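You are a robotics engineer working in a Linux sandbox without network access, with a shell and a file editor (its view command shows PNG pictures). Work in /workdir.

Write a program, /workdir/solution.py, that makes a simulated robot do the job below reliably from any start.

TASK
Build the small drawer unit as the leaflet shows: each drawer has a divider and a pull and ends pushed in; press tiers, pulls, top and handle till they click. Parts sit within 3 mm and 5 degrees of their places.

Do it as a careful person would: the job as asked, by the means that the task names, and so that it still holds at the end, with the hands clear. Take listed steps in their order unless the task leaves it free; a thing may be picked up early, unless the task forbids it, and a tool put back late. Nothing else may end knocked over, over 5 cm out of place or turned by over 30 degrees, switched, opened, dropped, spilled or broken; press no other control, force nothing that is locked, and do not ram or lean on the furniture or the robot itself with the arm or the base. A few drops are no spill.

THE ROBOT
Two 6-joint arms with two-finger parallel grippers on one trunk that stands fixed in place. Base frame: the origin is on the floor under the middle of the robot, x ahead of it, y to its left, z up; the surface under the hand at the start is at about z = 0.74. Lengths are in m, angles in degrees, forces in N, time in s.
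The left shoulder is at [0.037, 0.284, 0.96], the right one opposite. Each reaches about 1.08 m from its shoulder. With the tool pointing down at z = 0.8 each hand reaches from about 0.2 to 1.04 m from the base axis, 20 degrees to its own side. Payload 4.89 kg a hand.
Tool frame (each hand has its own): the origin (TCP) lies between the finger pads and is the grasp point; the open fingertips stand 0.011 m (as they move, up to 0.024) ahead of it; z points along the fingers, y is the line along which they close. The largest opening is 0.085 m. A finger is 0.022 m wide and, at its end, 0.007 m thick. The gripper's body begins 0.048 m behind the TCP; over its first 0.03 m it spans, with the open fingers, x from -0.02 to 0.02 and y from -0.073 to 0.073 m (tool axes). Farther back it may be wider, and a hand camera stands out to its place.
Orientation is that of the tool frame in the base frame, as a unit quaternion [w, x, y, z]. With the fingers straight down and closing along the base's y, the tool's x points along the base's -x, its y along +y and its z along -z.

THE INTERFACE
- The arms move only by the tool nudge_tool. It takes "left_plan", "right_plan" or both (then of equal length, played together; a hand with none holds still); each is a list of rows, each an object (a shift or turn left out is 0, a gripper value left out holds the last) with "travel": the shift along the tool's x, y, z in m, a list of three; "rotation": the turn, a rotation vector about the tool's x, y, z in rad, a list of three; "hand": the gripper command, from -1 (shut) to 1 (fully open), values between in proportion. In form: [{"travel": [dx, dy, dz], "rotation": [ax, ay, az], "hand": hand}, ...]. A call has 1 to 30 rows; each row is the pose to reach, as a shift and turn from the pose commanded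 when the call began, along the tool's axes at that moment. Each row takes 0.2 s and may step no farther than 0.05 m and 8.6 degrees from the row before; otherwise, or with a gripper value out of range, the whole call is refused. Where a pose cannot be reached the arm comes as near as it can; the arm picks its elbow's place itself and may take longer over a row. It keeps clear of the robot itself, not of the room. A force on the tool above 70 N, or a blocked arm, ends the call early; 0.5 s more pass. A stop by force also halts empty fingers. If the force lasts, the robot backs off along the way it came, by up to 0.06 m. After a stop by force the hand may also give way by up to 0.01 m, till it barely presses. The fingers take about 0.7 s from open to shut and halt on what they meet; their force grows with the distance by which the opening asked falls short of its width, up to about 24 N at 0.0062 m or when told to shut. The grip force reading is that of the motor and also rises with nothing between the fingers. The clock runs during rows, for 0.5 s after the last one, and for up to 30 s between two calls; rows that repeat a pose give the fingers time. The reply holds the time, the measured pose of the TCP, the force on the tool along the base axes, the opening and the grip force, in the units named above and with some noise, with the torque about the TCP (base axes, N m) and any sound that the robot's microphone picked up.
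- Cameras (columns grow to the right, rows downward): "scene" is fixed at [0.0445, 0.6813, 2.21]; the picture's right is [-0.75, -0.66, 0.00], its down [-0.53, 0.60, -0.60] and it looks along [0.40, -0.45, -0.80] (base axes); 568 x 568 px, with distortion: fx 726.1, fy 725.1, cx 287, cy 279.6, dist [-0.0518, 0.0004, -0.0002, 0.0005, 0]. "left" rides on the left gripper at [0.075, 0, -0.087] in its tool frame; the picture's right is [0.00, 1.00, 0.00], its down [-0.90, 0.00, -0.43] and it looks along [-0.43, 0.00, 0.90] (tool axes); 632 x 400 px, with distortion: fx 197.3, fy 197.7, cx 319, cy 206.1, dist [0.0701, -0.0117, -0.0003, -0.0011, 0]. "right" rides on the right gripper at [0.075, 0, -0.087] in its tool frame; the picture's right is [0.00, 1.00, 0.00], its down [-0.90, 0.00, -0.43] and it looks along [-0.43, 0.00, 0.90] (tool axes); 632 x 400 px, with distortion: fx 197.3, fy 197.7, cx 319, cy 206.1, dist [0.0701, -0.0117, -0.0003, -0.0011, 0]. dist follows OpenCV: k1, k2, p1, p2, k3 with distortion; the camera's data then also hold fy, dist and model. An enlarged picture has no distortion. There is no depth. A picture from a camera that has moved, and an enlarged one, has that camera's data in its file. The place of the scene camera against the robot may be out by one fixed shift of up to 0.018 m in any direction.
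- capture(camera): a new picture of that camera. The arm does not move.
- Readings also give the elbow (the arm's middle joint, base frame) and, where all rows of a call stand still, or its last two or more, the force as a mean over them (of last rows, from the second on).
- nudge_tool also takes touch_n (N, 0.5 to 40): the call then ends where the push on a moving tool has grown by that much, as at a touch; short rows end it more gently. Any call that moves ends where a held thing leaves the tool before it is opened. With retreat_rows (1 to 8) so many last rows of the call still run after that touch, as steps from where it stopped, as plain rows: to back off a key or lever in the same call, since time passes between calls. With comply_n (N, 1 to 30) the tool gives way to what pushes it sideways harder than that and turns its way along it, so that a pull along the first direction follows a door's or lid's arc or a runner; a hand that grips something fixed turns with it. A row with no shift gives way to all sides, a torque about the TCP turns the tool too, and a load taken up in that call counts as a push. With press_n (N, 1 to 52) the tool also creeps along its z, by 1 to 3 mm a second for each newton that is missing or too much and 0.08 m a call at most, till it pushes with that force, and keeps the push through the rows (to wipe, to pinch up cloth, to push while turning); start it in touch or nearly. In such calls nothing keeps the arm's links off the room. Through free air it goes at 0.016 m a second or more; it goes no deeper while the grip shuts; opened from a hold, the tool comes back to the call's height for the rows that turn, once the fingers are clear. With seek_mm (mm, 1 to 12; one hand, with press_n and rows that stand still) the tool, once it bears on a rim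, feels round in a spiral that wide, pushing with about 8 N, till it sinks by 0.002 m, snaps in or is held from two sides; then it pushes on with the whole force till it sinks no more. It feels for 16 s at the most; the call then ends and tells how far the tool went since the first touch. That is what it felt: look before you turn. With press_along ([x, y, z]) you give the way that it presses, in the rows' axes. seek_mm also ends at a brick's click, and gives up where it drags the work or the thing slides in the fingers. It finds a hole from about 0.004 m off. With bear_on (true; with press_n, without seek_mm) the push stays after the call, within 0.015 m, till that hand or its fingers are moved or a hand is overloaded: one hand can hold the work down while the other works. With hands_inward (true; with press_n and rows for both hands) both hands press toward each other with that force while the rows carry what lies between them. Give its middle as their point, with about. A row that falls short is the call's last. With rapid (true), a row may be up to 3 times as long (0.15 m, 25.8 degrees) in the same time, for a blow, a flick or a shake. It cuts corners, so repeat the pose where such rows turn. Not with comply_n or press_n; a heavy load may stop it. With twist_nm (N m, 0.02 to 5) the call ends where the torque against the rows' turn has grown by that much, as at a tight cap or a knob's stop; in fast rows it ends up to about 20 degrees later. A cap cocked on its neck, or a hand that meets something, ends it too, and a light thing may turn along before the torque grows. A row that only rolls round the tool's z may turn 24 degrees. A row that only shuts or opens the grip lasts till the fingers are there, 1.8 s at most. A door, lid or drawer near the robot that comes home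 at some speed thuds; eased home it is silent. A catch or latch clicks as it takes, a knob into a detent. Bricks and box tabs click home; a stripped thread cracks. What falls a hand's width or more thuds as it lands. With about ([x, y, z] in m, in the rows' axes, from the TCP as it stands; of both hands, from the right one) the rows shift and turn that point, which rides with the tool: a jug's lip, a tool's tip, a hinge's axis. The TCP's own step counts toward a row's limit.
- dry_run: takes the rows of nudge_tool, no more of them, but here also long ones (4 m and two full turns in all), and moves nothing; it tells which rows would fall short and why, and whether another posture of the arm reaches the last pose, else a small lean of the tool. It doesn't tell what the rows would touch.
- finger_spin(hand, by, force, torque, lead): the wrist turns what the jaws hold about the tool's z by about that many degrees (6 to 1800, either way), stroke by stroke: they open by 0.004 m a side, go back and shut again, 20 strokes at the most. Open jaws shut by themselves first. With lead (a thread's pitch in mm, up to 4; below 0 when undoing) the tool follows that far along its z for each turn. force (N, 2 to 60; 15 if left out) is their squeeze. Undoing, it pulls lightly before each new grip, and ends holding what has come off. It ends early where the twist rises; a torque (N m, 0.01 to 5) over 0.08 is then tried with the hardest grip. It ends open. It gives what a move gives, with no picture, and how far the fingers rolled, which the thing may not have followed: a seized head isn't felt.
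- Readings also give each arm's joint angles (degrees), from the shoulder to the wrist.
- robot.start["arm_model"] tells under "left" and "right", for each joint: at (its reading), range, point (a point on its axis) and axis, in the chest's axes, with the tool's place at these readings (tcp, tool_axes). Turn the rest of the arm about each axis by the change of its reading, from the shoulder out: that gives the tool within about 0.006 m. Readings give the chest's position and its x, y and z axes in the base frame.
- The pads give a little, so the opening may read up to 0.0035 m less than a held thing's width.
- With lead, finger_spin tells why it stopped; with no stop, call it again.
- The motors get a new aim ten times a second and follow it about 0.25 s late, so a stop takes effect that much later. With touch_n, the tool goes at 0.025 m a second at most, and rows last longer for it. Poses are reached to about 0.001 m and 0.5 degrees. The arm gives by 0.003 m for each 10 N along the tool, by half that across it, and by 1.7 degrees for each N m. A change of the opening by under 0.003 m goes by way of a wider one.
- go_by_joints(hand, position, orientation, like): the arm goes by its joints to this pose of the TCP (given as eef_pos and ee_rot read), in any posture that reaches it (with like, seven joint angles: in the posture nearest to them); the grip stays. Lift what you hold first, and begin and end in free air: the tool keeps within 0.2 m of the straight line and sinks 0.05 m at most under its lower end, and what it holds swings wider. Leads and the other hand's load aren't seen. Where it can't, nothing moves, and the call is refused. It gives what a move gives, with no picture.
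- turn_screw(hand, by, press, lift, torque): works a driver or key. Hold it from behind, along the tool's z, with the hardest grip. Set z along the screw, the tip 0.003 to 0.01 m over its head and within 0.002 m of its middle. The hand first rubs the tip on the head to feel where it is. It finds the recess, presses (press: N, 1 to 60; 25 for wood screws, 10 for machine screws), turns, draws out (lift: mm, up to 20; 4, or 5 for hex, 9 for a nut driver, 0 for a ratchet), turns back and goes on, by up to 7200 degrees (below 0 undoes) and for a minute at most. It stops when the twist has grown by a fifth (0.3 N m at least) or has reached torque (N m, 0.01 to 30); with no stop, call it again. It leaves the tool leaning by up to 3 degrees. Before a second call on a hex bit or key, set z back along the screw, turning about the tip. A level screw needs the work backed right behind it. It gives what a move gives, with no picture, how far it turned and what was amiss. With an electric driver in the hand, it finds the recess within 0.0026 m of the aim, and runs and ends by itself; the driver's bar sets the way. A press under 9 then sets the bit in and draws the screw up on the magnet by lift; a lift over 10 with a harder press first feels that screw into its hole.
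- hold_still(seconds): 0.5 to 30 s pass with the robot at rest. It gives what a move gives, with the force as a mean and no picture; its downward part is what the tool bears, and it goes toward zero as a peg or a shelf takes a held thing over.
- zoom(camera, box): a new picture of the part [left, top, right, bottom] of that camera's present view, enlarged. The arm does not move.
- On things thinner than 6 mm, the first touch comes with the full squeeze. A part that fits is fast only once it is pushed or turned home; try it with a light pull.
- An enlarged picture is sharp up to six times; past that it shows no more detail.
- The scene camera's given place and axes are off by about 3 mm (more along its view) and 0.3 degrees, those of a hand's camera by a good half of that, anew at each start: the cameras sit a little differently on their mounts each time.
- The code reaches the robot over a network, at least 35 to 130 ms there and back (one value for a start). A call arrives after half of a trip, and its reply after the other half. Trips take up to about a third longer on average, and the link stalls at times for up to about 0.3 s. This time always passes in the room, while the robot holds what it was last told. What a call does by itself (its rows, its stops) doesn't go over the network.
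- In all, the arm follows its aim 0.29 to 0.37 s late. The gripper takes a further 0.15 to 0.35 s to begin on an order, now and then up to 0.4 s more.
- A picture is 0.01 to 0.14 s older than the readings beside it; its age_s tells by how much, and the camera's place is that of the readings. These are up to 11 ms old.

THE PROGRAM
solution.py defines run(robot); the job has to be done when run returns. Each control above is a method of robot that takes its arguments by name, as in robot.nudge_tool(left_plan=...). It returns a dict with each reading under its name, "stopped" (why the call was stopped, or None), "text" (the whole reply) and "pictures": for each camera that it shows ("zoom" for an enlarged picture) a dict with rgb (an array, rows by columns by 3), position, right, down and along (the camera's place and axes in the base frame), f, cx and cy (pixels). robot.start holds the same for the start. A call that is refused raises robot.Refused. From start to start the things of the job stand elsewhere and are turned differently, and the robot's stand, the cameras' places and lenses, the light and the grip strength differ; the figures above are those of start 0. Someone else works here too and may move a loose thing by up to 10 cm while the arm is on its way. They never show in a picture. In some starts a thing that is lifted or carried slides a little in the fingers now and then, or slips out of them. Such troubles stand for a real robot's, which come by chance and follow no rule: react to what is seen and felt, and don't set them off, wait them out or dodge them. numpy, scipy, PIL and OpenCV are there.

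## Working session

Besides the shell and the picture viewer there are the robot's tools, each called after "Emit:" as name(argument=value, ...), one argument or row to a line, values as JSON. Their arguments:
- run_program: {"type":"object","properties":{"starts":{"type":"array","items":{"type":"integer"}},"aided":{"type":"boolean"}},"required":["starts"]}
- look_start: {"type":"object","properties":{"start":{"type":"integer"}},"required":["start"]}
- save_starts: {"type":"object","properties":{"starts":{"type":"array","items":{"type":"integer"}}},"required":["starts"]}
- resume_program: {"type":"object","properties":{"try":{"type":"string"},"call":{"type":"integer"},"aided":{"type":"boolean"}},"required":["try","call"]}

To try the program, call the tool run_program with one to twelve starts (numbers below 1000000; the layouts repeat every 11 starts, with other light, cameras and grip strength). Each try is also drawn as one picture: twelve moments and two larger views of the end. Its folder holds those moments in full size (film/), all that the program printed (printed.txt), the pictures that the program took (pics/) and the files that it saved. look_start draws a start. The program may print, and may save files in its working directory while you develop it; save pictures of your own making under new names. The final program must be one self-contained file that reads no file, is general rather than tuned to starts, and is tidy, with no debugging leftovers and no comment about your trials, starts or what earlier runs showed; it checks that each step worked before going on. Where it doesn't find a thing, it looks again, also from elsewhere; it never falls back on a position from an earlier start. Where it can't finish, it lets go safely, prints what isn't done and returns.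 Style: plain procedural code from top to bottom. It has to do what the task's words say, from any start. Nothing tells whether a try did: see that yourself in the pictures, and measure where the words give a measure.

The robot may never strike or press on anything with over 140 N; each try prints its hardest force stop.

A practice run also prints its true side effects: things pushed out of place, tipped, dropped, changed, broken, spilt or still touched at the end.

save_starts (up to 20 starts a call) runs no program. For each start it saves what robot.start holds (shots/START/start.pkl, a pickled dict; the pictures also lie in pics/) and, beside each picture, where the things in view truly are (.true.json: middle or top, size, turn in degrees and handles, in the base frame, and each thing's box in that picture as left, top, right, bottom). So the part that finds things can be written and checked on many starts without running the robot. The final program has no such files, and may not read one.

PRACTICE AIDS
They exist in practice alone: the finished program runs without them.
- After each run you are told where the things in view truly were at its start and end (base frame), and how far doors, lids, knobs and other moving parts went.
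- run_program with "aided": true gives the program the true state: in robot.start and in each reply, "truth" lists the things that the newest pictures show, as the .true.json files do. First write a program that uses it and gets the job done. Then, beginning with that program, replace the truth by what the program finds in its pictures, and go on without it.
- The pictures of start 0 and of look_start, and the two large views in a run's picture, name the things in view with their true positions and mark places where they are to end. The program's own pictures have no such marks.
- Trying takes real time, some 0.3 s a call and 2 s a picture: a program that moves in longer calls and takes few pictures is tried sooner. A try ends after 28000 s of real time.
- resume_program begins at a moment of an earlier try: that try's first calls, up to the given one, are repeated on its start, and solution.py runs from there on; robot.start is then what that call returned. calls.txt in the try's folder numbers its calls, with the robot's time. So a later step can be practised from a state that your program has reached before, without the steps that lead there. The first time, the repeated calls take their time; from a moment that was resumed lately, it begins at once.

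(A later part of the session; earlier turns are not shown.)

```bash
cd /workdir && cat tmp/s.txt | head -c 15000; cat dev/slip.py; cat dev/dbg.py; cat tmp/t8.py; cat tmp/v1.py; cat tmp/sum.py
```

```text
## 028_start10 == end real 3776
@0 take_stock None n0   lost[]
@21 grey tier [yellow tier l t0 w3] n1 e0.82 c0.76  down[705, 285]
@33 grey tier [grey tier r t0 w3] n1 e0.70 c0.86  down[720, -40]
@45 drawer [drawer 2 r t0 w2.4] n2 e0.58 c0.55  ok
@63 pull [pull 2 r t0 w24] n0 e0.71 c0.95  !DROP pull 2 7 !Trouble: the right hand was stopped on its way: the held thing left the tool
@71 take_stock None n0 e0.67 c0.92  lost['pull 2']
@110 divider [divider 3 l t0 w2.9] n0 e0.89 c0.88  !DROP divider 3 1 !Trouble: the left hand was stopped on its way: the held thing left the tool
@119 take_stock None n0 e0.73 c0.89  lost['divider 3']
@142 divider [divider 3 l t4 w30] n0 e0.77 c0.91 
@159 divider n0 e0.75 c0.79 
@181 purple tier [purple tier l t0 w3] n1 e0.59 c0.62  ok PRESS snap ok
@205 drawer [drawer 1 r t0 w2.4] n0 e0.77 c1.00  !DROP drawer 1 9 !Trouble: the right hand was stopped on its way: the held thing left the tool
@214 take_stock None n0 e0.76 c0.98  lost['drawer 1']
@238 drawer [drawer 1 r t0 w2.4] n0 e0.82 c1.00  #244STOP:stopped in row 7 (right hand): the held thing left the tool; the commanded pose is no !Trouble: the right hand was stopped on its way: stopped in row 7 (right hand): the held thing left the tool; the commanded pose is now the measured one
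@244 take_stock None n0 e0.74 c0.95  lost['drawer 1']
@268 drawer [drawer 1 r t0 w2.4] n2 e0.63 c0.62  ok
@300 divider [divider 2 l t0 w2.9] n0 e0.89 c0.83  #305STOP:stopped in row 9 (left hand): the held thing left the tool; the commanded pose is now !Trouble: the divider 2 could not be lifted
@305 take_stock None n0 e0.83 c0.87  lost['divider 2']
@329 divider [divider 1 l t0 w2.9] n0 e0.89 c0.86  !DROP divider 1 7 !Trouble: the left hand was stopped on its way: the held thing left the tool
@338 take_stock None n0 e0.80 c0.76  lost['divider 1']
@362 divider [top tray l t10 w3] n1 e0.75 c0.46  down[720, -285]
@374 divider [divider 2 l t0 w2.9] n0 e0.90 c0.86  !DROP divider 2 8 !Trouble: the left hand was stopped on its way: the held thing left the tool
@382 take_stock None n0 e0.78 c0.92  lost['divider 2']
@406 divider [divider 2 r t9 w30] n0 e0.67 c0.59 
@422 divider n0 e0.85 c0.56 
@444 yellow tier [yellow tier l t0 w3] n1 e0.60 c0.48  SLID[1.0, -0.1, 5.8, 0.52, -0.11, 0.09] off[0.1, 0.1, 1.5, -0.1, -0.15, -0.07] PRESS snap ok
@467 drawer [drawer 3 r t5 w2.4] n0 e0.81 c1.00  !DROP drawer 3 11 thud !Trouble: the right hand was stopped on its way: the held thing left the tool
@476 take_stock None n0 e0.77 c1.00  lost['drawer 3']
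@499 drawer [drawer 3 r t20 w2.4] n2 e0.62 c0.75  ok
@517 pull [pull 3 r t25 w24] n0 e0.66 c0.94  !DROP pull 3 9 thud !Trouble: the right hand was stopped on its way: the held thing left the tool
@526 take_stock None n0 e0.56 c0.57  lost['pull 3']
@557 pull [pull 3 r t30 w31.8] n0 e0.70 c0.77 
@575 pull n1 e0.37 c0.50  snap off[-2.9, -0.3, -0.5, -0.29, -0.59, 0.05]
@585 divider [divider 1 l t1 w30] n1 e0.71 c0.68 
@601 divider n2 e0.63 c0.77  off[0.4, -1.1, 0.4, -1.72, -0.22, 0.06]
@616 top tray [top tray r t0 w3] n1 e0.59 c0.58  off[-0.4, -0.4, 1.2, -0.08, 0.04, 0.04] PRESS snap off[1.3, 0.4, 0.5, 0.03, 0.17, 0.05]
@641 handle [handle l t5 w71.4] n0 e0.72 c0.83  !DROP handle 11 !Trouble: the left hand was stopped on its way: the held thing left the tool
@650 take_stock None n0 e0.55 c0.98  lost['handle']
@673 handle [handle r t19 w9.3] n0 e0.46 c0.58  !Trouble: the handle has been moved
@675 take_stock None n0   lost[]
@689 handle [handle r t19 w9.3] n0 e0.50 c0.77  pop #694STOP:stopped in row 1 (right hand): the held thing left the tool; the commanded pose is no !Trouble: the fingers did not close on the handle
@695 take_stock None n0   lost[]
@710 handle [handle l t46 w71.4] n0 e0.43 c0.72  !Trouble: the fingers met something on their way to the handle
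@713 take_stock None n0   lost[]
@728 handle [handle r t19 w9.3] n0 e0.37 c0.59  SLID[0.2, 0.8, 3.5, 4.0, -0.19, 0.54]
@743 handle n1 e0.48 c0.75  SLID[0.8, -0.3, -0.4, -0.43, -15.85, -0.13] snap ok out[1.2, 1.5, 1.4]
@743 push_in ('drawer 1', [0.2, -2.2, 3.0, 0.0, 0.0, 0. n0  
@743 push_in ('drawer 2', [0.2, -2.5, 3.0, 0.0, 0.0, 0. n0  
@743 push_in ('drawer 3', [0.1, -2.4, 3.0, 0.0, 0.0, -0 n0 e0.71 c0.74  out[0.2, 0.5, 0.3] !Done.
## 028_start13 == end real 3015
@0 take_stock None n0   lost[]
@21 grey tier [grey tier r t0 w3] n1 e0.68 c0.81  down[790, -40]
@33 drawer [drawer 1 r t0 w2.4] n0 e0.71 c1.00  !DROP drawer 1 7 !Trouble: the right hand was stopped on its way: the held thing left the tool
@41 take_stock None n0 e0.69 c0.98  lost['drawer 1']
@64 drawer [drawer 1 r t0 w2.4] n2 e0.55 c0.86  ok
@97 divider [divider 1 l t0 w2.9] n0 e0.86 c0.81  !DROP divider 1 7 !Trouble: the left hand was stopped on its way: the held thing left the tool
@106 take_stock None n0 e0.75 c0.91  lost['divider 1']
@145 purple tier [purple tier l t5 w3] n0 e0.73 c0.93  !DROP purple tier 10 !Trouble: the left hand was stopped on its way: the held thing left the tool
@153 take_stock None n0   #156STOP:stopped in row 5 (left hand): the held thing left the tool; the commanded pose is now !Trouble: the left hand was stopped on its way: stopped in row 5 (left hand): the held thing left the tool; the commanded pose is now the measured one
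@156 take_stock None n0 e0.65 c0.84  lost['purple tier']
@192 purple tier [purple tier l t4 w3] n1 e0.34 c0.58  off[-0.3, -0.2, 1.2, 0.09, 0.16, 0.04] PRESS snap ok
@215 drawer [drawer 3 r t0 w2.4] n2 e0.55 c0.60  ok
@233 pull [pull 2 r t0 w24] n1 e0.58 c0.77  snap off[0.0, 0.1, 1.2, -0.34, -0.16, -0.04]
@248 divider [divider 2 l t5 w2.9] n0 e0.81 c0.82  !DROP divider 2 0 !Trouble: the left hand was stopped on its way: the held thing left the tool
@257 take_stock None n0 e0.81 c0.93  lost['divider 2']
@280 divider [divider 2 l t5 w2.9] n1 e0.63 c0.72  off[-0.4, 0.7, 1.5, 1.56, 0.09, -0.02]
@296 yellow tier [yellow tier l t0 w3] n1 e0.59 c0.66  off[-0.2, -0.8, 1.2, 0.1, 0.12, 0.12] PRESS snap ok
@320 drawer [drawer 2 r t10 w2.4] n0 e0.80 c1.00  down[825, -210] !DROP drawer 2 0 !Trouble: the right hand was stopped on its way: the held thing left the tool
@329 take_stock None n0 e0.68 c0.99  lost['drawer 2']
@352 drawer [drawer 2 r t0 w2.4] n1 e0.70 c0.98  down[825, -210]
@364 drawer [drawer 2 r t0 w2.4] n2 e0.59 c0.71  ok
@384 pull [pull 1 r t15 w24] n1 e0.50 c0.76  snap ok
@399 divider [divider 3 l t10 w2.9] n0 e0.87 c0.90  !DROP divider 3 0 !Trouble: the left hand was stopped on its way: the held thing left the tool
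@409 take_stock None n0 e0.80 c0.88  lost['divider 3']
@432 divider n1 e0.81 c0.88 
@445 divider n1 e0.86 c0.82 
@459 divider [divider 3 l t0 w30] n1 e0.78 c0.72 
@475 divider n1 e0.63 c0.82  off[-1.0, 1.2, 0.6, 1.62, 0.75, 0.56]
@486 top tray [top tray l t20 w3] n0 e0.83 c0.90  !DROP top tray 8 !Trouble: the left hand was stopped on its way: the held thing left the tool
@495 take_stock None n0 e0.73 c0.90  lost['top tray']
@518 top tray [top tray r t3 w3] n1 e0.64 c0.62  off[0.4, -0.2, 1.9, -0.02, 0.09, -0.04] PRESS snap ok
@540 handle [handle l t15 w71.4] n0 e0.84 c0.87  !DROP handle 7 thud !Trouble: the left hand was stopped on its way: the held thing left the tool
@549 take_stock None n0 e0.63 c0.85  lost['handle']
@572 handle [handle l t54 w71.4] n1 e0.60 c0.75  SLID[-0.3, 0.1, 1.7, -0.23, -2.33, 0.22] snap ok out[0.8, 0.0, 1.0]
@572 push_in ('drawer 3', [0.5, -2.0, 3.0, 0.0, 0.0, 0. n0 e0.70 c0.73  out[0.8, 0.4, 0.6] !Done.
## 028_start14 == end real 3367
@0 take_stock None n0   lost[]
@21 grey tier [yellow tier l t15 w3] n1 e0.81 c0.95  down[1020, 330]
@33 grey tier [grey tier r t0 w3] n1 e0.67 c0.86  down[700, 30]
@45 drawer [drawer 1 r t0 w2.4] n0 e0.79 c1.00  !DROP drawer 1 7 !Trouble: the right hand was stopped on its way: the held thing left the tool
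@53 take_stock None n0 e0.67 c0.97  lost['drawer 1']
@76 drawer [drawer 1 r t19 w2.4] n2 e0.53 c0.58  ok
@109 divider [divider 3 l t0 w2.9] n1 e0.64 c0.71  off[0.1, 0.7, 0.1, 1.5, 0.02, -0.05]
@141 drawer [drawer 2 r t0 w2.4] n2 e0.55 c0.55  ok
@160 pull [pull 1 r t0 w24] n1 e0.52 c0.54  snap off[0.2, -0.1, 1.2, -0.59, -0.65, -0.38]
@175 divider [divider 1 l t0 w2.9] n0 e0.90 c0.87  !DROP divider 1 5 !Trouble: the left hand was stopped on its way: the held thing left the tool
@184 take_stock None n0 e0.73 c0.90  lost['divider 1']
@207 divider n1 e0.77 c0.84 
@220 divider n1 e0.71 c0.87 
@234 divider n1 e0.72 c0.88 
@248 divider n1 e0.77 c0.99 
@261 divider n1 e0.76 c0.59 
@274 divider n1 e0.66 c0.95 
@287 divider [divider 1 l t1 w30] n0 e0.16 c0.07  !Trouble: the divider 1 has been moved
@289 take_stock None n0   lost[] !SKIP ('divider', 'drawer 2') ['divider 1']
@333 drawer [drawer 3 r t0 w2.4] n2 e0.56 c0.64  ok
@352 pull [pull 2 r t25 w24] n1 e0.49 c0.74  snap ok
@367 divider [divider 2 l t0 w2.9] n0 e0.88 c0.87  !DROP divider 2 0 !Trouble: the left hand was stopped on its way: the held thing left the tool
@376 take_stock None n0 e0.76 c0.84  lost['divider 2']
@400 divider [divider 2 l t1 w30] n1 e0.79 c0.86 
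@418 divider n1 e0.61 c0.60  off[0.2, 1.4, 0.4, 2.43, 0.11, 0.09]
@447 handle [handle l t5 w71.4] n0 e0.71 c0.88  !DROP handle 6 thud !Trouble: the left hand was stopped on its way: the held thing left the tool
@456 take_stock None n0 e0.64 c0.87  lost['handle']
@479 handle n0 e0.64 c0.90 
@494 handle [handle l t1 w71.4] n0 e0.56 c0.82  SLID[-1.0, -0.2, 1.5, -0.42, 3.78, -0.46]
@510 handle n1 e0.14 c0.51  snap ok !Trouble: the drawer 2 is not seen in the unit
@528 take_stock None n0 e0.07 c0.52  lost[] !Trouble: the drawer 2 is not seen in the unit
@548 take_stock None n0 e0.16 c0.50  lost[] !Trouble: the drawer 2 is not seen in the unit
@568 take_stock None n0 e0.16 c0.50  lost[] !Trouble: the drawer 2 is not seen in the unit
@588 take_stock None n0 e0.28 c0.73  lost[] !Trouble: the drawer 1 is not seen in the unit
@608 take_stock None n0 e0.15 c0.49  lost[] !Trouble: the drawer 2 is not seen in the unit !Not done: pushing the drawers in
## 028_start2 == end real 3012
@0 take_stock None n0   lost[]
@21 grey tier [grey tier r t0 w3] n1 e0.71 c0.73  down[790, -40]
@33 drawer [drawer 3 r t0 w2.4] n2 e0.57 c0.65  ok
@51 pull [pull 3 r t0 w24] n0 e0.67 c0.94  !DROP pull 3 16 !Trouble: the right hand was stopped on its way: the held thing left the tool
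@59 take_stock None n0 e0.73 c0.66  lost['pull 3']
@82 pull n1 e0.59 c0.53  !Trouble: the pull 3 is not seen after shifting it
@97 take_stock None n0 e0.71 c0.84  lost['pull 3']
@119 pull n0 e0.65 c0.67 
@135 pull n0 e0.65 c0.70 
@150 pull n0 e0.65 c0.68 
@165 pull [pull 3 r t15 w24] n0 e0.70 c0.51 
@180 pull n1 e0.71 c0.86  down[720, -165]
@203 divider [divider 2 l t0 w2.9] n0 e0.88 c0.89  !DROP divider 2 7 !Trouble: the left hand was stopped on its way: the held thing left the tool
@212 take_stock None n0 e0.77 c0.77  lost['divider 2']
@235 divider [divider 2 r t2 w30] n1 e0.69 c0.46  !Trouble: the fingers did not close on the divider 2
@241 take_stock None n0   lost[]
@256 divider [divider 2 r t2 w30] n1 e0.71 c0.84  !Trouble: the fingers did not close on the divider 2
@263 take_stock None n0   lost[]
@278 divider [divider 2 l t2 w30] n1 e0.54 c0.73  !Trouble: the fingers did not close on the divider 2
@284 take_stock None n0   lost[] !SKIP ('divider', 'drawer 3') ['divider 2']
@299 purple tier [purple tier l t0 w3] n1 e0.41 c0.61  snap ok
@314 drawer [drawer 1 r t0 w2.4] n2 e0.56 c0.61  ok
@332 pull [pull 1 r t0 w24] n0 e0.67 c0.89  !DROP pull 1 0 !Trouble: the right hand was stopped on its way: the held thing left the tool
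@340 take_stock None n0 e0.69 c0.90  lost['pull 1']
@363 pull [pull 1 r t31 w31.8] n1 e0.61 c0.87  down[870, -225] SLID[-0.5, 0.2, 1.4, -0.07, 1.72, -0.22]
@392 divider [divider 1 l t0 w2.9] n1 e0.66 c0.65  off[0.4, 0.7, 0.3, 1.36, 0.22, -0.14]
@424 drawer [drawer 2 r t20 w2.4] n0 e0.69 c0.97  down[855, -180] !Trouble: the fingers did not close on the drawer 2
@430 take_stock None n0   lost[]
@445 drawer [drawer 2 r t10 w2.4] n1 e0.69 c0.97  down[855, -180]
@457 drawer [drawer 2 r t0 w2.4] n2 e0.59 c0.74  ok
@476 pull [pull 2 r t15 w24] n1 e0.51 c0.75  SLID[-0.9, 0.1, 0.1, 0.21, 1.56, 0.06] snap ok
@491 divider [divider 3 l t0 w2.9] n0 e0.90 c0.90  !DROP divider 3 3 thud !Trouble: the left hand was stopped on its way: the held thing left the tool
@500 take_stock None n0 e0.77 c0.78  lost['divider 3']
@524 divider [divider 3 l t0 w30] n1 e0.74 c0.61 
@540 divider n1 e0.59 c0.83  off[0.6, -0.9, 0.4, -1.53, -0.07, -0.02]
@551 top tray [top tray l t20 w3] n1 e0.73 c0.68  off[0.2, 0.3, 1.5, 0.0, 0.06, -0.02] PRESS snap ok
@576 handle [handle l t15 w71.4] n1 e0.32 c0.60  snap ok out[1.0, 0.7, 13.9]
@576 push_in ('drawer 1', [-0.0, -2.0, 3.0, 0.0, 0.0, - n0  
@576 push_in ('drawer 3', [0.0, -14.9, 3.0, 0.0, 0.0, - n0 e0.20 c0.33  out[0.7, 1.2, 1.1] !Done.
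## 028_start3 == end real 1923
@0 take_stock None n0   lost[]
@21 grey tier [yellow tier l t15 w3] n1 e0.83 c0.94  down[1020, 330]
@33 grey tier [grey tier r t0 w3] n1 e0.74 c0.86  down[700, 30]
@77 divider [divider 2 l t0 w2.9] n0 e0.92 c0.84  !DROP divider 2 5 !Trouble: the left hand was stopped on its way: the held thing left the tool
@86 take_stock None n0 e0.72 c0.77  lost['divider 2']
@117 divider [divider 2 l t1 w2.9] n2 e0.66 c0.67  off[-0.4, -0.8, 0.2, -1.48, -0.19, -0.07]
@152 drawer [drawer 2 r t0 w2.4] n2 e0.57 c0.58  SLID[-0.1, -0.0, 3.8, -0.37, 0.23, -0.02] ok
@171 pull [pull 1 r t25 w24] n0 e0.75 c0.93  !DROP pull 1 8 !Trouble: the right hand was stopped on its way: the held thing left the tool
@179 take_stock None n0 e0.75 c0.94  lost['pull 1']
@218 divider [divider 3 l t0 w2.9] n0 e0.94 c0.83  !DROP divider 3 0 !Trouble: the left hand was stopped on its way: the held thing left the tool
@227 take_stock None n0 e0.77 c0.90  lost['divider 3']
@285 drawer [drawer 1 r t0 w2.4] n2 e0.58 c0.63  ok
@304 pull [pull 3 r t0 w24] n1 e0.58 c0.75  snap off[0.1, -0.0, 1.5, -0.47, -0.27, -0.05]
@319 divider [divider 3 l t1 w30] n1 e0.68 c0.78 
@365 handle [handle l t5 w71.4] n1 e0.69 c0.78  snap off[0.7, -0.3, 1.7, 0.08, 0.09, -0.29] out[0.6, 0.5, 0.4] !Done.
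## 028_start4 == end real 3097
@0 take_stock None n0   lost[]
@21 grey tier [yellow tier l t0 w3] n0 e0.81 c0.96  down[720, 285] !DROP yellow tier 6 !Trouble: the left hand was stopped on its way: the held thing left the tool
@29 take_stock None n0 e0.69 c0.88  lost['yellow tier']
@52 grey tier [yellow tier l t0 w3] n0 e0.13 c0.59  down[705, 285] !Trouble: the yellow tier is not where it was
@54 take_stock None n0 e0.71 c0.94  lost['yellow tier']
@77 grey tier [yellow tier l t0 w3] n1 e0.77 c0.83  down[705, 285]
@89 grey tier [grey tier r t0 w3] n1 e0.73 c0.85  down[740, -30]
@101 drawer [drawer 1 r t0 w2.4] n2 e0.31 c0.66  off[-0.3, -14.3, 0.1, -0.12, 0.18, -0.07] !Trouble: the drawer 1 does not sit right
@119 take_stock None n0   lost[]
@133 drawer [drawer 1 r t0 w2.4] n2 e0.52 c0.66  ok
@150 pull [pull 1 r t0 w24] n0 e0.68 c0.94  !DROP pull 1 10 !Trouble: the right hand was stopped on its way: the held thing left the tool
CHANCE=dict(tier=.12,drawer=.2,pull=.4,divider=.65,tray=.5,handle=.7); CAP[0]=4000
_seen=set(); _r=[None]
class Slippy(Spy):
    def nudge_tool(s,**k):
        f=Spy.__getattr__(s,'nudge_tool'); keys=list(k)
        if len(keys)==1 and len(k[keys[0]])>=6 and _travel[0]:
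            h=keys[0][:-5]; p=world['held'][h]
            if p is not None and p['name'] not in _seen:
                _seen.add(p['name'])
                if _r[0].random()<CHANCE[p['kind']]:
                    rows=[dict(r) for r in k[keys[0]]]; u=_r[0].random(); n=0 if u<.3 else len(rows)-3 if u<.5 else int(_r[0].integers(0,len(rows)-2)); rows=rows[:n+5]
                    rows[n]['hand']=min(1,2*(opening_of(h)+.007)/FULL_OPENING-1); log('PRINT DROP',p['name'],n)
                    f(**{keys[0]:rows}); f(**{keys[0]:[{'hand':min(1,2*(p['grasp']['width']+.012)/FULL_OPENING-1)}]})
                    return dict(f(**{keys[0]:[{'hand':-1}]}),stopped='the held thing left the tool')
        return f(**k)
_travel=[0]; _tr=travel
def travel(*a,**k):
    _travel[0]=1
    try: return _tr(*a,**k)
    finally: _travel[0]=0
_skip=[]; _std=still_to_do
def still_to_do(): return [s for s in _std() if (s[0],s[1] and s[1]['name']) not in _skip]
_adv1=advance; _cnt=collections.Counter()
class Skip(Exception): pass
def advance(w,b):
    key=(w,b and b['name']); _cnt[key]+=1
    if w in('pull','divider') and (_cnt[key]>8 or world['setbacks']>3) and not any(world['held'].values()):
        bad=[p for p in world['parts'] if p['kind']==w and not p['placed'] and (p['astray'] or p['pose'] is None)]
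        log('PRINT SKIP',key,[p['name'] for p in bad]); _skip.append(key); world['parts'][:]=[p for p in world['parts'] if not any(p is q for q in bad[:1])]; return
    return _adv1(w,b)
_run=run
def run(robot):
    _r[0]=np.random.default_rng(int(robot.start['pictures']['left']['rgb'].sum())+1)
    robot=Slippy(robot)
    try:
        _run(robot)
    except Exception: log(traceback.format_exc()); _print('CRASH')
    log('== end real %.0f'%(time.time()-_t0))
# ---- development harness
import pickle,time,traceback,re,base64,zlib
_log=open('log.txt','w'); _n=[RESUME_CALL]; _t0=time.time()
def log(*a):
    _log.write(' '.join(str(x) for x in a)+'\n'); _log.flush()
def r1(v,k=1,n=1): return np.round(np.asarray(v,float)*k,n).tolist()
def show(T): return r1(T[:3,3],1000)+r1(np.degrees(unscrew(T)[3:]),1,2)
class Spy:
    def __init__(s,robot): s.r=robot; s.start=robot.start; s.Refused=robot.Refused
    def __getattr__(s,name):
        f=getattr(s.r,name)
        def call(**k):
            if time.time()-_t0>CAP[0]: raise TimeoutError('cap')
            rep=f(**k); _n[0]+=1
            if 'truth' in rep: _truth[:]=[rep['truth']]
            if name!='zoom':
                hands=[h for h in HANDS if h+'_plan' in k]; t=rep['text']
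                snd=' '.join(l for l in t.split('\n') if 'sound' in l.lower() or 'heard' in l.lower())
                log('#%d t%.1f'%(_n[0],rep['clock']),*['%s[%d] %s F%s o%.1f'%(h[0],len(k[h+'_plan']),r1(rep[h+'_eef_pos'],1000),r1(rep.get(h+'_mean force',rep[h+'_force'])),1000*rep[h+'_opening']) for h in hands],
                    {a:b for a,b in k.items() if 'plan' not in a and a!='press_along'} or '',('STOP:'+rep['stopped'][:110]) if rep['stopped'] else '',snd)
            return rep
        return call
_truth=[]; CAP=[3300]
def save_state(tag):
    w={k:v for k,v in world.items() if k not in('robot','reply')}
    w['last_reply']={k:v for k,v in world['reply'].items() if k not in('pictures','truth')}
    w['lens']={h:dict(v,rgb=np.zeros(v['rgb'].shape,np.uint8)) for h,v in w['lens'].items()}
    open('state_%03d.pkl'%_n[0],'wb').write(zlib.compress(pickle.dumps(w))); log('== state',_n[0],tag,'real %.0f'%(time.time()-_t0))
def load_state(robot):
    world.update(pickle.loads(zlib.decompress(base64.b64decode(RESUME_STATE)))); world.update(robot=robot,reply=robot.start)
    for p in world['parts']: p['shape']=SHAPES[p['kind']]
_fit=fit; _quiet=[0]; _k=[0]
def fit(parts,pictures,frame,spread,rough=False):
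    r=_fit(parts,pictures,frame,spread,rough)
    if not _quiet[0]:
        _k[0]+=1; d=inverse(frame)@r['move']@frame
        log('  fit%d'%_k[0],'+'.join(p['name'] for p in parts),[p['hand'][0] for p in pictures],'e%.2f c%.2f'%(r['edges'],r['colour']),[len(p[1]) for p in r['pairs']],show(d))
        ims=[]
        for pic in pictures[:3]:
            im=(255*(pic['rgb']/255.)**.7).astype(np.uint8)[...,::-1].copy()
            P,uv,n=edge_samples(parts,r['move'],pic,2)
            if len(P)>1:
                st,pl=edge_peaks(pic,uv,n,3)
                for p,o in zip(uv,(st*np.exp(-.5*(pl/.8)**2)).max(1)): cv2.circle(im,tuple(np.round(p*4).astype(int)),2,(0,255,0) if o>.35 else (0,0,255),-1,cv2.LINE_AA,2)
            ims.append(cv2.resize(im,(632,400)))
        cv2.imwrite('fit%03d.jpg'%_k[0],np.hstack(ims),[1,85])
    return r
def _hush(f):
    def g(*a,**k):
        _quiet[0]+=1
        try: return f(*a,**k)
        finally: _quiet[0]-=1
    return g
best_pose=_hush(best_pose); calibrate=_hush(calibrate)

_snap=snap; _meta=[]
def snap(hand,box):
    p=_snap(hand,box); _meta.append(dict({k:v for k,v in p.items() if k!='rgb'},call=_n[0],truth=_truth[0] if _truth else None,parts=[(q['name'],q['pose']) for q in world['parts']])); pickle.dump(_meta,open('meta.pkl','wb')); return p
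_print=print
def print(*a):
    log('PRINT',*a)
    if a and a[0]=='Trouble:': log(''.join(traceback.format_exc().splitlines(True)[-9:-1:2]))
    _print(*[str(x)[:90] for x in a])
def _wrap(name,pre,post=None):
    f=globals()[name]
    def g(*a,**k):
        if pre: log('>>',name,pre(*a,**k))
        r=f(*a,**k)
        if post: log('<<',name,post(r,*a,**k))
        return r
    globals()[name]=g
def _adv(w,b):
    save_state(w); return w
_wrap('advance',_adv)
_wrap('pick_up',lambda p,pl:(p['name'],pl['hand'],'tilt',round(float(lean_of(p['pose']@pl['grasp']['tool']))),'w',round(pl['grasp']['width']*1000,1),r1(pl['grasp']['tool'][:3,3],1000,0),round(float(pl.get('cost',0)),1)))
_wrap('set_down',lambda p,pl:(p['name'],show(pl['place'])))
_wrap('hand_over',lambda p,pl:(p['name'],pl['hand'],show(pl['place']),show(pl['grasp']['tool']),show(pl['second']['tool'])))
_wrap('lay_down',lambda h:h)
def _hunt0(p,pics):
    save_state('hunt '+p['name']); return p['name']
_wrap('hunt',_hunt0,lambda r,p,pics:None if p['pose'] is None else (r1(centre_of(p),1000),'up',r1(p['pose'][2,:3],1,2),'yaw',round(yaw_of(p['pose'])),'TRUE',true_near(p,centre_of(p),.08)))
def true_near(p,c,r):
    return [(r1(t['centre'],1000,0),t.get('yaw'),t.get('tilt')) for t in (_truth[0] if _truth else []) if 'centre' in t and p['kind'] in t['name'].split()[-1] and np.linalg.norm(np.array(t['centre'])-c)<r]
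_wrap('recognise',lambda p,s,pics,f:(save_state('recognise '+p['name']),r1(s,1000,0),true_near(p,s,.1))[1:],lambda r,p,s,pics,f:None if p['pose'] is None else (r1(centre_of(p),1000),'up',r1(p['pose'][2,:3],1,2),p['base'] and p['base']['name']))
_wrap('drag',lambda p,s:(p['name'],r1(s,1000)),lambda r,p,s:r)
_wrap('tug',lambda p,s:(p['name'],r1(s,1000)),lambda r,p,s:r)
_lk=likeness
def likeness(p,v,a,m):
    r=_lk(p,v,a,m)
    if len(a)==1: log('<< fit_freely  likeness %.2f'%r[0])
    return r
_wrap('likely_spots',None,lambda r,p,v:r1(r,1000,0))
fit_freely=_hush(fit_freely)
_wrap('fit_freely',None,lambda r,p,pics,poses:([round(r[1][k],2) for k in('edges','colour','gain')],r1(carry(r[0],p['shape']['middle']),1000),r1(r[0][2,:3],1,2),'gap',r1(gap_to_all(carry(r[0],p['shape']['skin']),p).min(),1000),fit([dict(p,pose=r[0])],pics,r[0],[.1]*6)['edges']>0))
_wrap('press',lambda p:p['name'])
_wrap('push_in',lambda p:(p['name'],show(p['seat'])))
_wrap('inspect',None,lambda r,p,b,s,h:(p['name'],show(inverse(s)@p['seat']) if r[0]<9 else [99]*6))
_wrap('refit_in_hand',None,lambda r,h,pics:show(world['held'][h]['grip']@world['held'][h]['grasp']['tool']))
_wrap('drawers_out',None,lambda r,l:[show(p['seat']) for p in world['parts'] if p['kind']=='drawer'])
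_wrap('survey',lambda:'',lambda r:[(p['name'],None if p['pose'] is None else r1(p['pose'][:3,3],1000,0)+[round(yaw_of(p['pose']))]) for p in mounted_on(None)])
_wrap('take_stock',lambda:save_state('recover'))
_wrap('guide',None,lambda r,h,places,*a,**k:show(inverse(places[-1])@world['held'][h]['pose']) if world['held'][h] else '')
_best=best_pose
def best_pose(part,pictures,poses):
    r=_best(part,pictures,poses); log('  best',part['name'],len(poses),'q%.2f'%r[1]); return r
# what does the program plan at a recorded 'advance' state (run:call) or after a recorded find (run:call:f)?
import sys; sys.path.insert(0,'tmp')
from rc import *
class Stop(Exception): pass
def stop(name,f):
    def h(*a,**k): raise Stop(name+' '+str(f(*a)))
    g[name]=h
def gi(p,gr): return '%s lean %.0f w %.1f'%(p['name'],lean_of(p['pose']@gr['tool']),1000*gr['width'])
stop('set_down',lambda p,pl:(gi(p,pl['grasp']),np.round(1000*pl['place'][:3,3]),np.round(pl['place'][2,:3],2)))
stop('join',lambda p,b,pl:gi(p,pl['grasp']))
stop('hand_over',lambda p,pl:(gi(p,pl['grasp']),np.round(1000*pl['second']['tool'][:3,3])))
last=[None]
def spy(n):
    f=g[n]
    def h(p,s): last[0]=(n,np.round(s*1000)); return f(p,s)
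    g[n]=h
spy('tug'); spy('drag')
stop('travel',lambda h,T,*a:(last[0],h,np.round(1000*T[:3,3])))
def plan(st):
    t=time.time()
    try: advance(*st)
    except (Stop,RuntimeError) as e: return '%s %.0fs'%(e,time.time()-t)
if __name__=='__main__':
  for a in sys.argv[1:]:
    d,c,*f=a.split(':')
    if f:
        part,far,close,spot,true,was=get(d+':'+c); recognise(part,spot,close,[evidence(p,part) for p in far])
    else: state(g,'runs/%s/state_%03d.pkl'%(d,int(c)))
    print(a,plan(still_to_do()[0]),flush=True)
import sys; sys.path.insert(0,'tmp')
from ba import *
def calls(d,a,b): return [m for m in load_run(d) if a<m['call']<=b]
if __name__=='__main__':
    ims=[]
    for a in sys.argv[1:]:
        d,x,y=a.split(':')
        for m in calls('runs/'+d,int(x),int(y)):
            im=cv2.resize((255*(pic(m)['rgb'][...,::-1]/255.)**.7).astype(np.uint8),(474,300)); cv2.putText(im,'%s %d'%(d,m['call']),(3,14),0,.5,(0,0,255),1); ims.append(im)
    mont(ims,4)
import sys,re,glob,ast
# one line per move
for d in sorted(sum((glob.glob(f'/workdir/runs/{a}*') for a in sys.argv[1:] if not a.startswith('-')),[])):
    L=open(d+'/log.txt').read().split('\n'); print('##',d.split('/')[-1],L[-2][:40]); out=[]; cur=None
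    for l in L:
        if l.startswith('== state'): call=l.split()[2]
        if l.startswith(('>> advance','>> take_stock','>> push_in')): cur=dict(t='@'+call+' '+l[3:].replace('advance ','')[:50],e=[],n=0,x=''); out.append(cur)
        if cur is None: continue
        if l.startswith('>> pick_up'): a=ast.literal_eval(l[11:]); cur['t']+=' [%s %s t%d w%g]'%(a[0],a[1][0],a[3],a[5])
        m=re.match(r'  fit\d+ (.*) \[.*\] e([\d.]+) c([\d.]+)',l)
        if m: cur['e'].append((float(m[2]),float(m[3])))
        if l.startswith('<< refit_in_hand'):
            v=ast.literal_eval(l[17:])
            if max(map(abs,v[:3]))>2.5 or max(map(abs,v[3:]))>1.5: cur['x']+=' SLID'+str(v)
        if "'touch_n': 3" in l: cur['n']+=1
        if 'heard' in l: cur['x']+=' '+l[l.index('heard:')+7:]
        if 'seek_mm' in l: cur['x']+=' SEEK'
        elif 'STOP:' in l and 'changed by as much' not in l: cur['x']+=' '+l.split()[0]+l[l.index('STOP:'):][:90]
        if l.startswith('>> press'): cur['x']+=' PRESS'
        if l.startswith('>> set_down'): cur['x']+=' down'+str([round(v) for v in ast.literal_eval(l[12:])[1][:2]])
        if l.startswith('<< inspect'): v=ast.literal_eval(l[11:])[1]; cur['x']+=' ok' if max(map(abs,v))<1.2 else ' off'+str(v)
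        if l.startswith('PRINT'): cur['x']+=' !'+l[6:]
        if l.startswith('<< drawers_out'): cur['x']+=' out'+str([round(-1-v[1],1) for v in ast.literal_eval(l[15:])])
        if l.startswith('<< survey'): cur['x']+=' lost'+str([n for n,p in ast.literal_eval(l[10:]) if p is None])
    for c in out:
        plain=c['n']<=1 and c['x'].strip() in('ok','snap ok') and min(c['e'])[0]>.5
        if '-a' in sys.argv or not plain: print(c['t'],'n%d'%c['n'],'e%.2f c%.2f'%(min(c['e'])[0],min(v for _,v in c['e'])) if c['e'] else '',c['x'])
```

```bash
cd /workdir && awk '/== state 235/,/== state 241/' runs/028_start2/log.txt | cut -c1-220; awk '/== state 256/,/== state 263/' runs/028_start2/log.txt | cut -c1-220; awk '/== state 278/,/== state 284/' runs/028_start2/log.txt | cut -c1-220; grep -n "<< recognise\|<< hunt" runs/028_start2/log.txt | cut -c1-250; python tmp/v1.py 028_start2:222:284
```

```text
== state 235 recognise divider 2 real 1667
>> recognise ([785.0, -30.0, 742.0], [([777.0, -33.0, 747.0], 47.0, 90)])
<< likely_spots [[790.0, -25.0, 742.0], [815.0, 170.0, 784.0], [755.0, -80.0, 742.0], [1110.0, 445.0, 798.0]]
  fit33 divider 2 ['l', 'r', 'r', 'l'] e0.77 c0.77 [115, 210, 117] [-0.0, 0.0, 0.0, -0.0, 0.0, -0.0]
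<< fit_freely ([0.77, 0.77, 260.52], [777.6, -32.6, 746.4], [-0.0, -1.0, -0.04], 'gap', -0.1, True)
<< fit_freely  likeness 0.96
<< recognise ([777.6, -32.6, 746.4], 'up', [-0.0, 1.0, 0.04], 'drawer 3')
<< hunt ([777.6, -32.6, 746.4], 'up', [-0.0, 1.0, 0.04], 'yaw', -133, 'TRUE', [([777.0, -33.0, 747.0], 47.0, 90)])
== state 235 divider real 1685
>> advance divider
>> hand_over ('divider 2', 'right', [780.1, -159.3, 886.2, -7.98, -73.88, -160.29], [-10.0, 25.0, 15.0, 90.0, -0.0, -0.0], [28.3, 0.0, 39.7, -0.0, -165.0, -0.0])
>> pick_up ('divider 2', 'right', 'tilt', 2, 'w', 30.0, [-10.0, 25.0, 15.0], 0.0)
#236 t808.6 r[13] [787.4, -27.9, 831.2] F[-0.3, -0.7, -0.4] o41.1   
  fit34 grey tier ['r'] e0.78 c0.46 [215] [0.1, -0.6, 0.2, 0.0, 0.0, -0.14]
  fit35 drawer 3+pull 3 ['r'] e0.69 c0.86 [642] [-0.1, 0.5, 0.2, 0.0, 0.0, -0.04]
  fit36 divider 2 ['r'] e0.69 c1.00 [170] [-0.7, -0.3, -0.3, 0.0, 0.0, -0.21]
#238 t813.8 r[21] [785.7, -26.0, 769.3] F[0.5, -0.1, 1.1] o41.1 {'touch_n': 3} STOP:stopped in row 20 (right hand): the force on the tool changed by as much as was asked; the commanded pose now  
#239 t814.8 r[1] [785.4, -25.9, 770.2] F[-1.5, -0.6, -0.6] o41.1   
#240 t816.6 r[1] [785.9, -25.9, 772.3] F[-0.2, -0.3, 3.0] o0.0   
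#241 t818.7 r[1] [785.8, -25.8, 772.3] F[-0.1, -0.1, 0.4] o41.4   
PRINT Trouble: the fingers did not close on the divider 2
    ~~~~~~~^^^^^^^^^^^^
    r=f(*a,**k)
    close_on(hand, part, grasp)
  File "solution.py", line 1551, in close_on

== state 241 recover real 1719
== state 256 divider real 1771
>> advance divider
>> hand_over ('divider 2', 'right', [869.7, -195.3, 854.1, 2.8, -79.48, -158.47], [-10.0, 25.0, 15.0, 90.0, -0.0, -0.0], [28.3, 0.0, 39.7, -0.0, -165.0, -0.0])
>> pick_up ('divider 2', 'right', 'tilt', 2, 'w', 30.0, [-10.0, 25.0, 15.0], 0.0)
#257 t864.0 l[11] [600.7, 399.5, 1060.6] F[0.4, -0.5, -0.2] o0.0   
#258 t867.6 r[14] [771.4, -12.5, 832.2] F[0.8, -0.4, 0.8] o41.4   
  fit37 grey tier ['r'] e0.77 c0.85 [266] [0.9, -0.3, 0.2, 0.0, 0.0, -0.03]
  fit38 drawer 3+pull 3 ['r'] e0.71 c0.84 [688] [-1.0, -0.1, 0.0, 0.0, 0.0, -0.11]
  fit39 divider 2 ['r'] e0.71 c0.98 [169] [-1.1, 0.5, -0.3, 0.0, 0.0, -0.55]
#260 t872.8 r[21] [773.2, -12.6, 769.3] F[0.4, -1.0, 1.6] o41.4 {'touch_n': 3} STOP:stopped in row 20 (right hand): the force on the tool changed by as much as was asked; the commanded pose now  
#261 t874.0 r[1] [773.4, -12.6, 770.2] F[0.7, 0.6, -1.0] o41.4   
#262 t875.8 r[1] [773.8, -12.9, 772.7] F[0.5, -0.5, 2.7] o0.2   
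#263 t877.8 r[1] [773.8, -12.9, 772.8] F[0.3, -0.0, 0.5] o40.6   
PRINT Trouble: the fingers did not close on the divider 2
    ~~~~~~~^^^^^^^^^^^^
    r=f(*a,**k)
    close_on(hand, part, grasp)
  File "solution.py", line 1551, in close_on

== state 263 recover real 1816
== state 278 divider real 1861
>> advance divider
>> hand_over ('divider 2', 'left', [778.7, 66.2, 902.3, 31.64, -30.37, -26.74], [-10.0, 25.0, 15.0, 90.0, -0.0, -0.0], [28.3, 0.0, 39.7, -0.0, -165.0, -0.0])
>> pick_up ('divider 2', 'left', 'tilt', 2, 'w', 30.0, [-10.0, 25.0, 15.0], 0.0)
#279 t919.3 l[9] [761.3, -0.6, 831.7] F[0.5, -0.3, 0.2] o41.6   
  fit40 grey tier ['l'] e0.72 c0.75 [200] [-0.1, 2.9, 0.1, 0.0, 0.0, -0.1]
  fit41 drawer 3+pull 3 ['l'] e0.54 c0.73 [518] [-0.8, -0.7, 0.0, 0.0, 0.0, -0.09]
  fit42 divider 2 ['l'] e0.71 c0.97 [171] [0.2, -1.7, -0.4, 0.0, 0.0, -0.61]
#281 t924.2 l[21] [761.1, -0.2, 769.2] F[-0.7, 0.3, 0.3] o41.6 {'touch_n': 3} STOP:stopped in row 19 (left hand): the force on the tool changed by as much as was asked; the commanded pose now l 
#282 t925.3 l[1] [761.1, 0.6, 770.0] F[-0.6, 1.0, 0.2] o41.6   
#283 t927.1 l[1] [761.0, 0.1, 772.6] F[-0.2, -0.4, 3.2] o0.0   
#284 t929.2 l[1] [761.1, 0.1, 772.8] F[-0.1, -0.1, 0.3] o40.5   
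PRINT Trouble: the fingers did not close on the divider 2
    ~~~~~~~^^^^^^^^^^^^
    r=f(*a,**k)
    close_on(hand, part, grasp)
  File "solution.py", line 1551, in close_on

== state 284 recover real 1891
141:<< recognise ([749.5, -71.3, 754.2], 'up', [0.0, -0.0, -1.0], 'drawer 3')
142:<< hunt ([749.5, -71.3, 754.2], 'up', [0.0, -0.0, -1.0], 'yaw', 105, 'TRUE', [([750.0, -72.0, 755.0], -130.0, 180)])
166:<< recognise None
209:<< recognise ([762.4, -52.7, 753.8], 'up', [0.0, -0.0, -1.0], 'drawer 3')
210:<< hunt ([762.4, -52.7, 753.8], 'up', [0.0, -0.0, -1.0], 'yaw', 172, 'TRUE', [([763.0, -53.0, 755.0], -133.0, 180)])
233:<< recognise ([765.1, -45.5, 754.1], 'up', [0.0, 0.0, -1.0], 'drawer 3')
255:<< recognise ([762.2, -52.8, 754.7], 'up', [0.0, -0.0, -1.0], 'drawer 3')
277:<< recognise ([766.1, -46.2, 754.4], 'up', [0.0, 0.0, -1.0], 'drawer 3')
393:<< recognise ([777.6, -32.6, 746.4], 'up', [-0.0, 1.0, 0.04], 'drawer 3')
394:<< hunt ([777.6, -32.6, 746.4], 'up', [-0.0, 1.0, 0.04], 'yaw', -133, 'TRUE', [([777.0, -33.0, 747.0], 47.0, 90)])
627:<< recognise ([869.2, -214.7, 750.8], 'up', [0.01, -1.0, -0.02], None)
628:<< hunt ([869.2, -214.7, 750.8], 'up', [0.01, -1.0, -0.02], 'yaw', 34, 'TRUE', [([869.0, -215.0, 752.0], 34.0, 90)])
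881:<< recognise ([853.5, 116.1, 740.2], 'up', [0.0, -1.0, 0.0], None)
882:<< hunt ([853.5, 116.1, 740.2], 'up', [0.0, -1.0, 0.0], 'yaw', 5, 'TRUE', [([854.0, 116.0, 741.0], -175.0, 90)])
```

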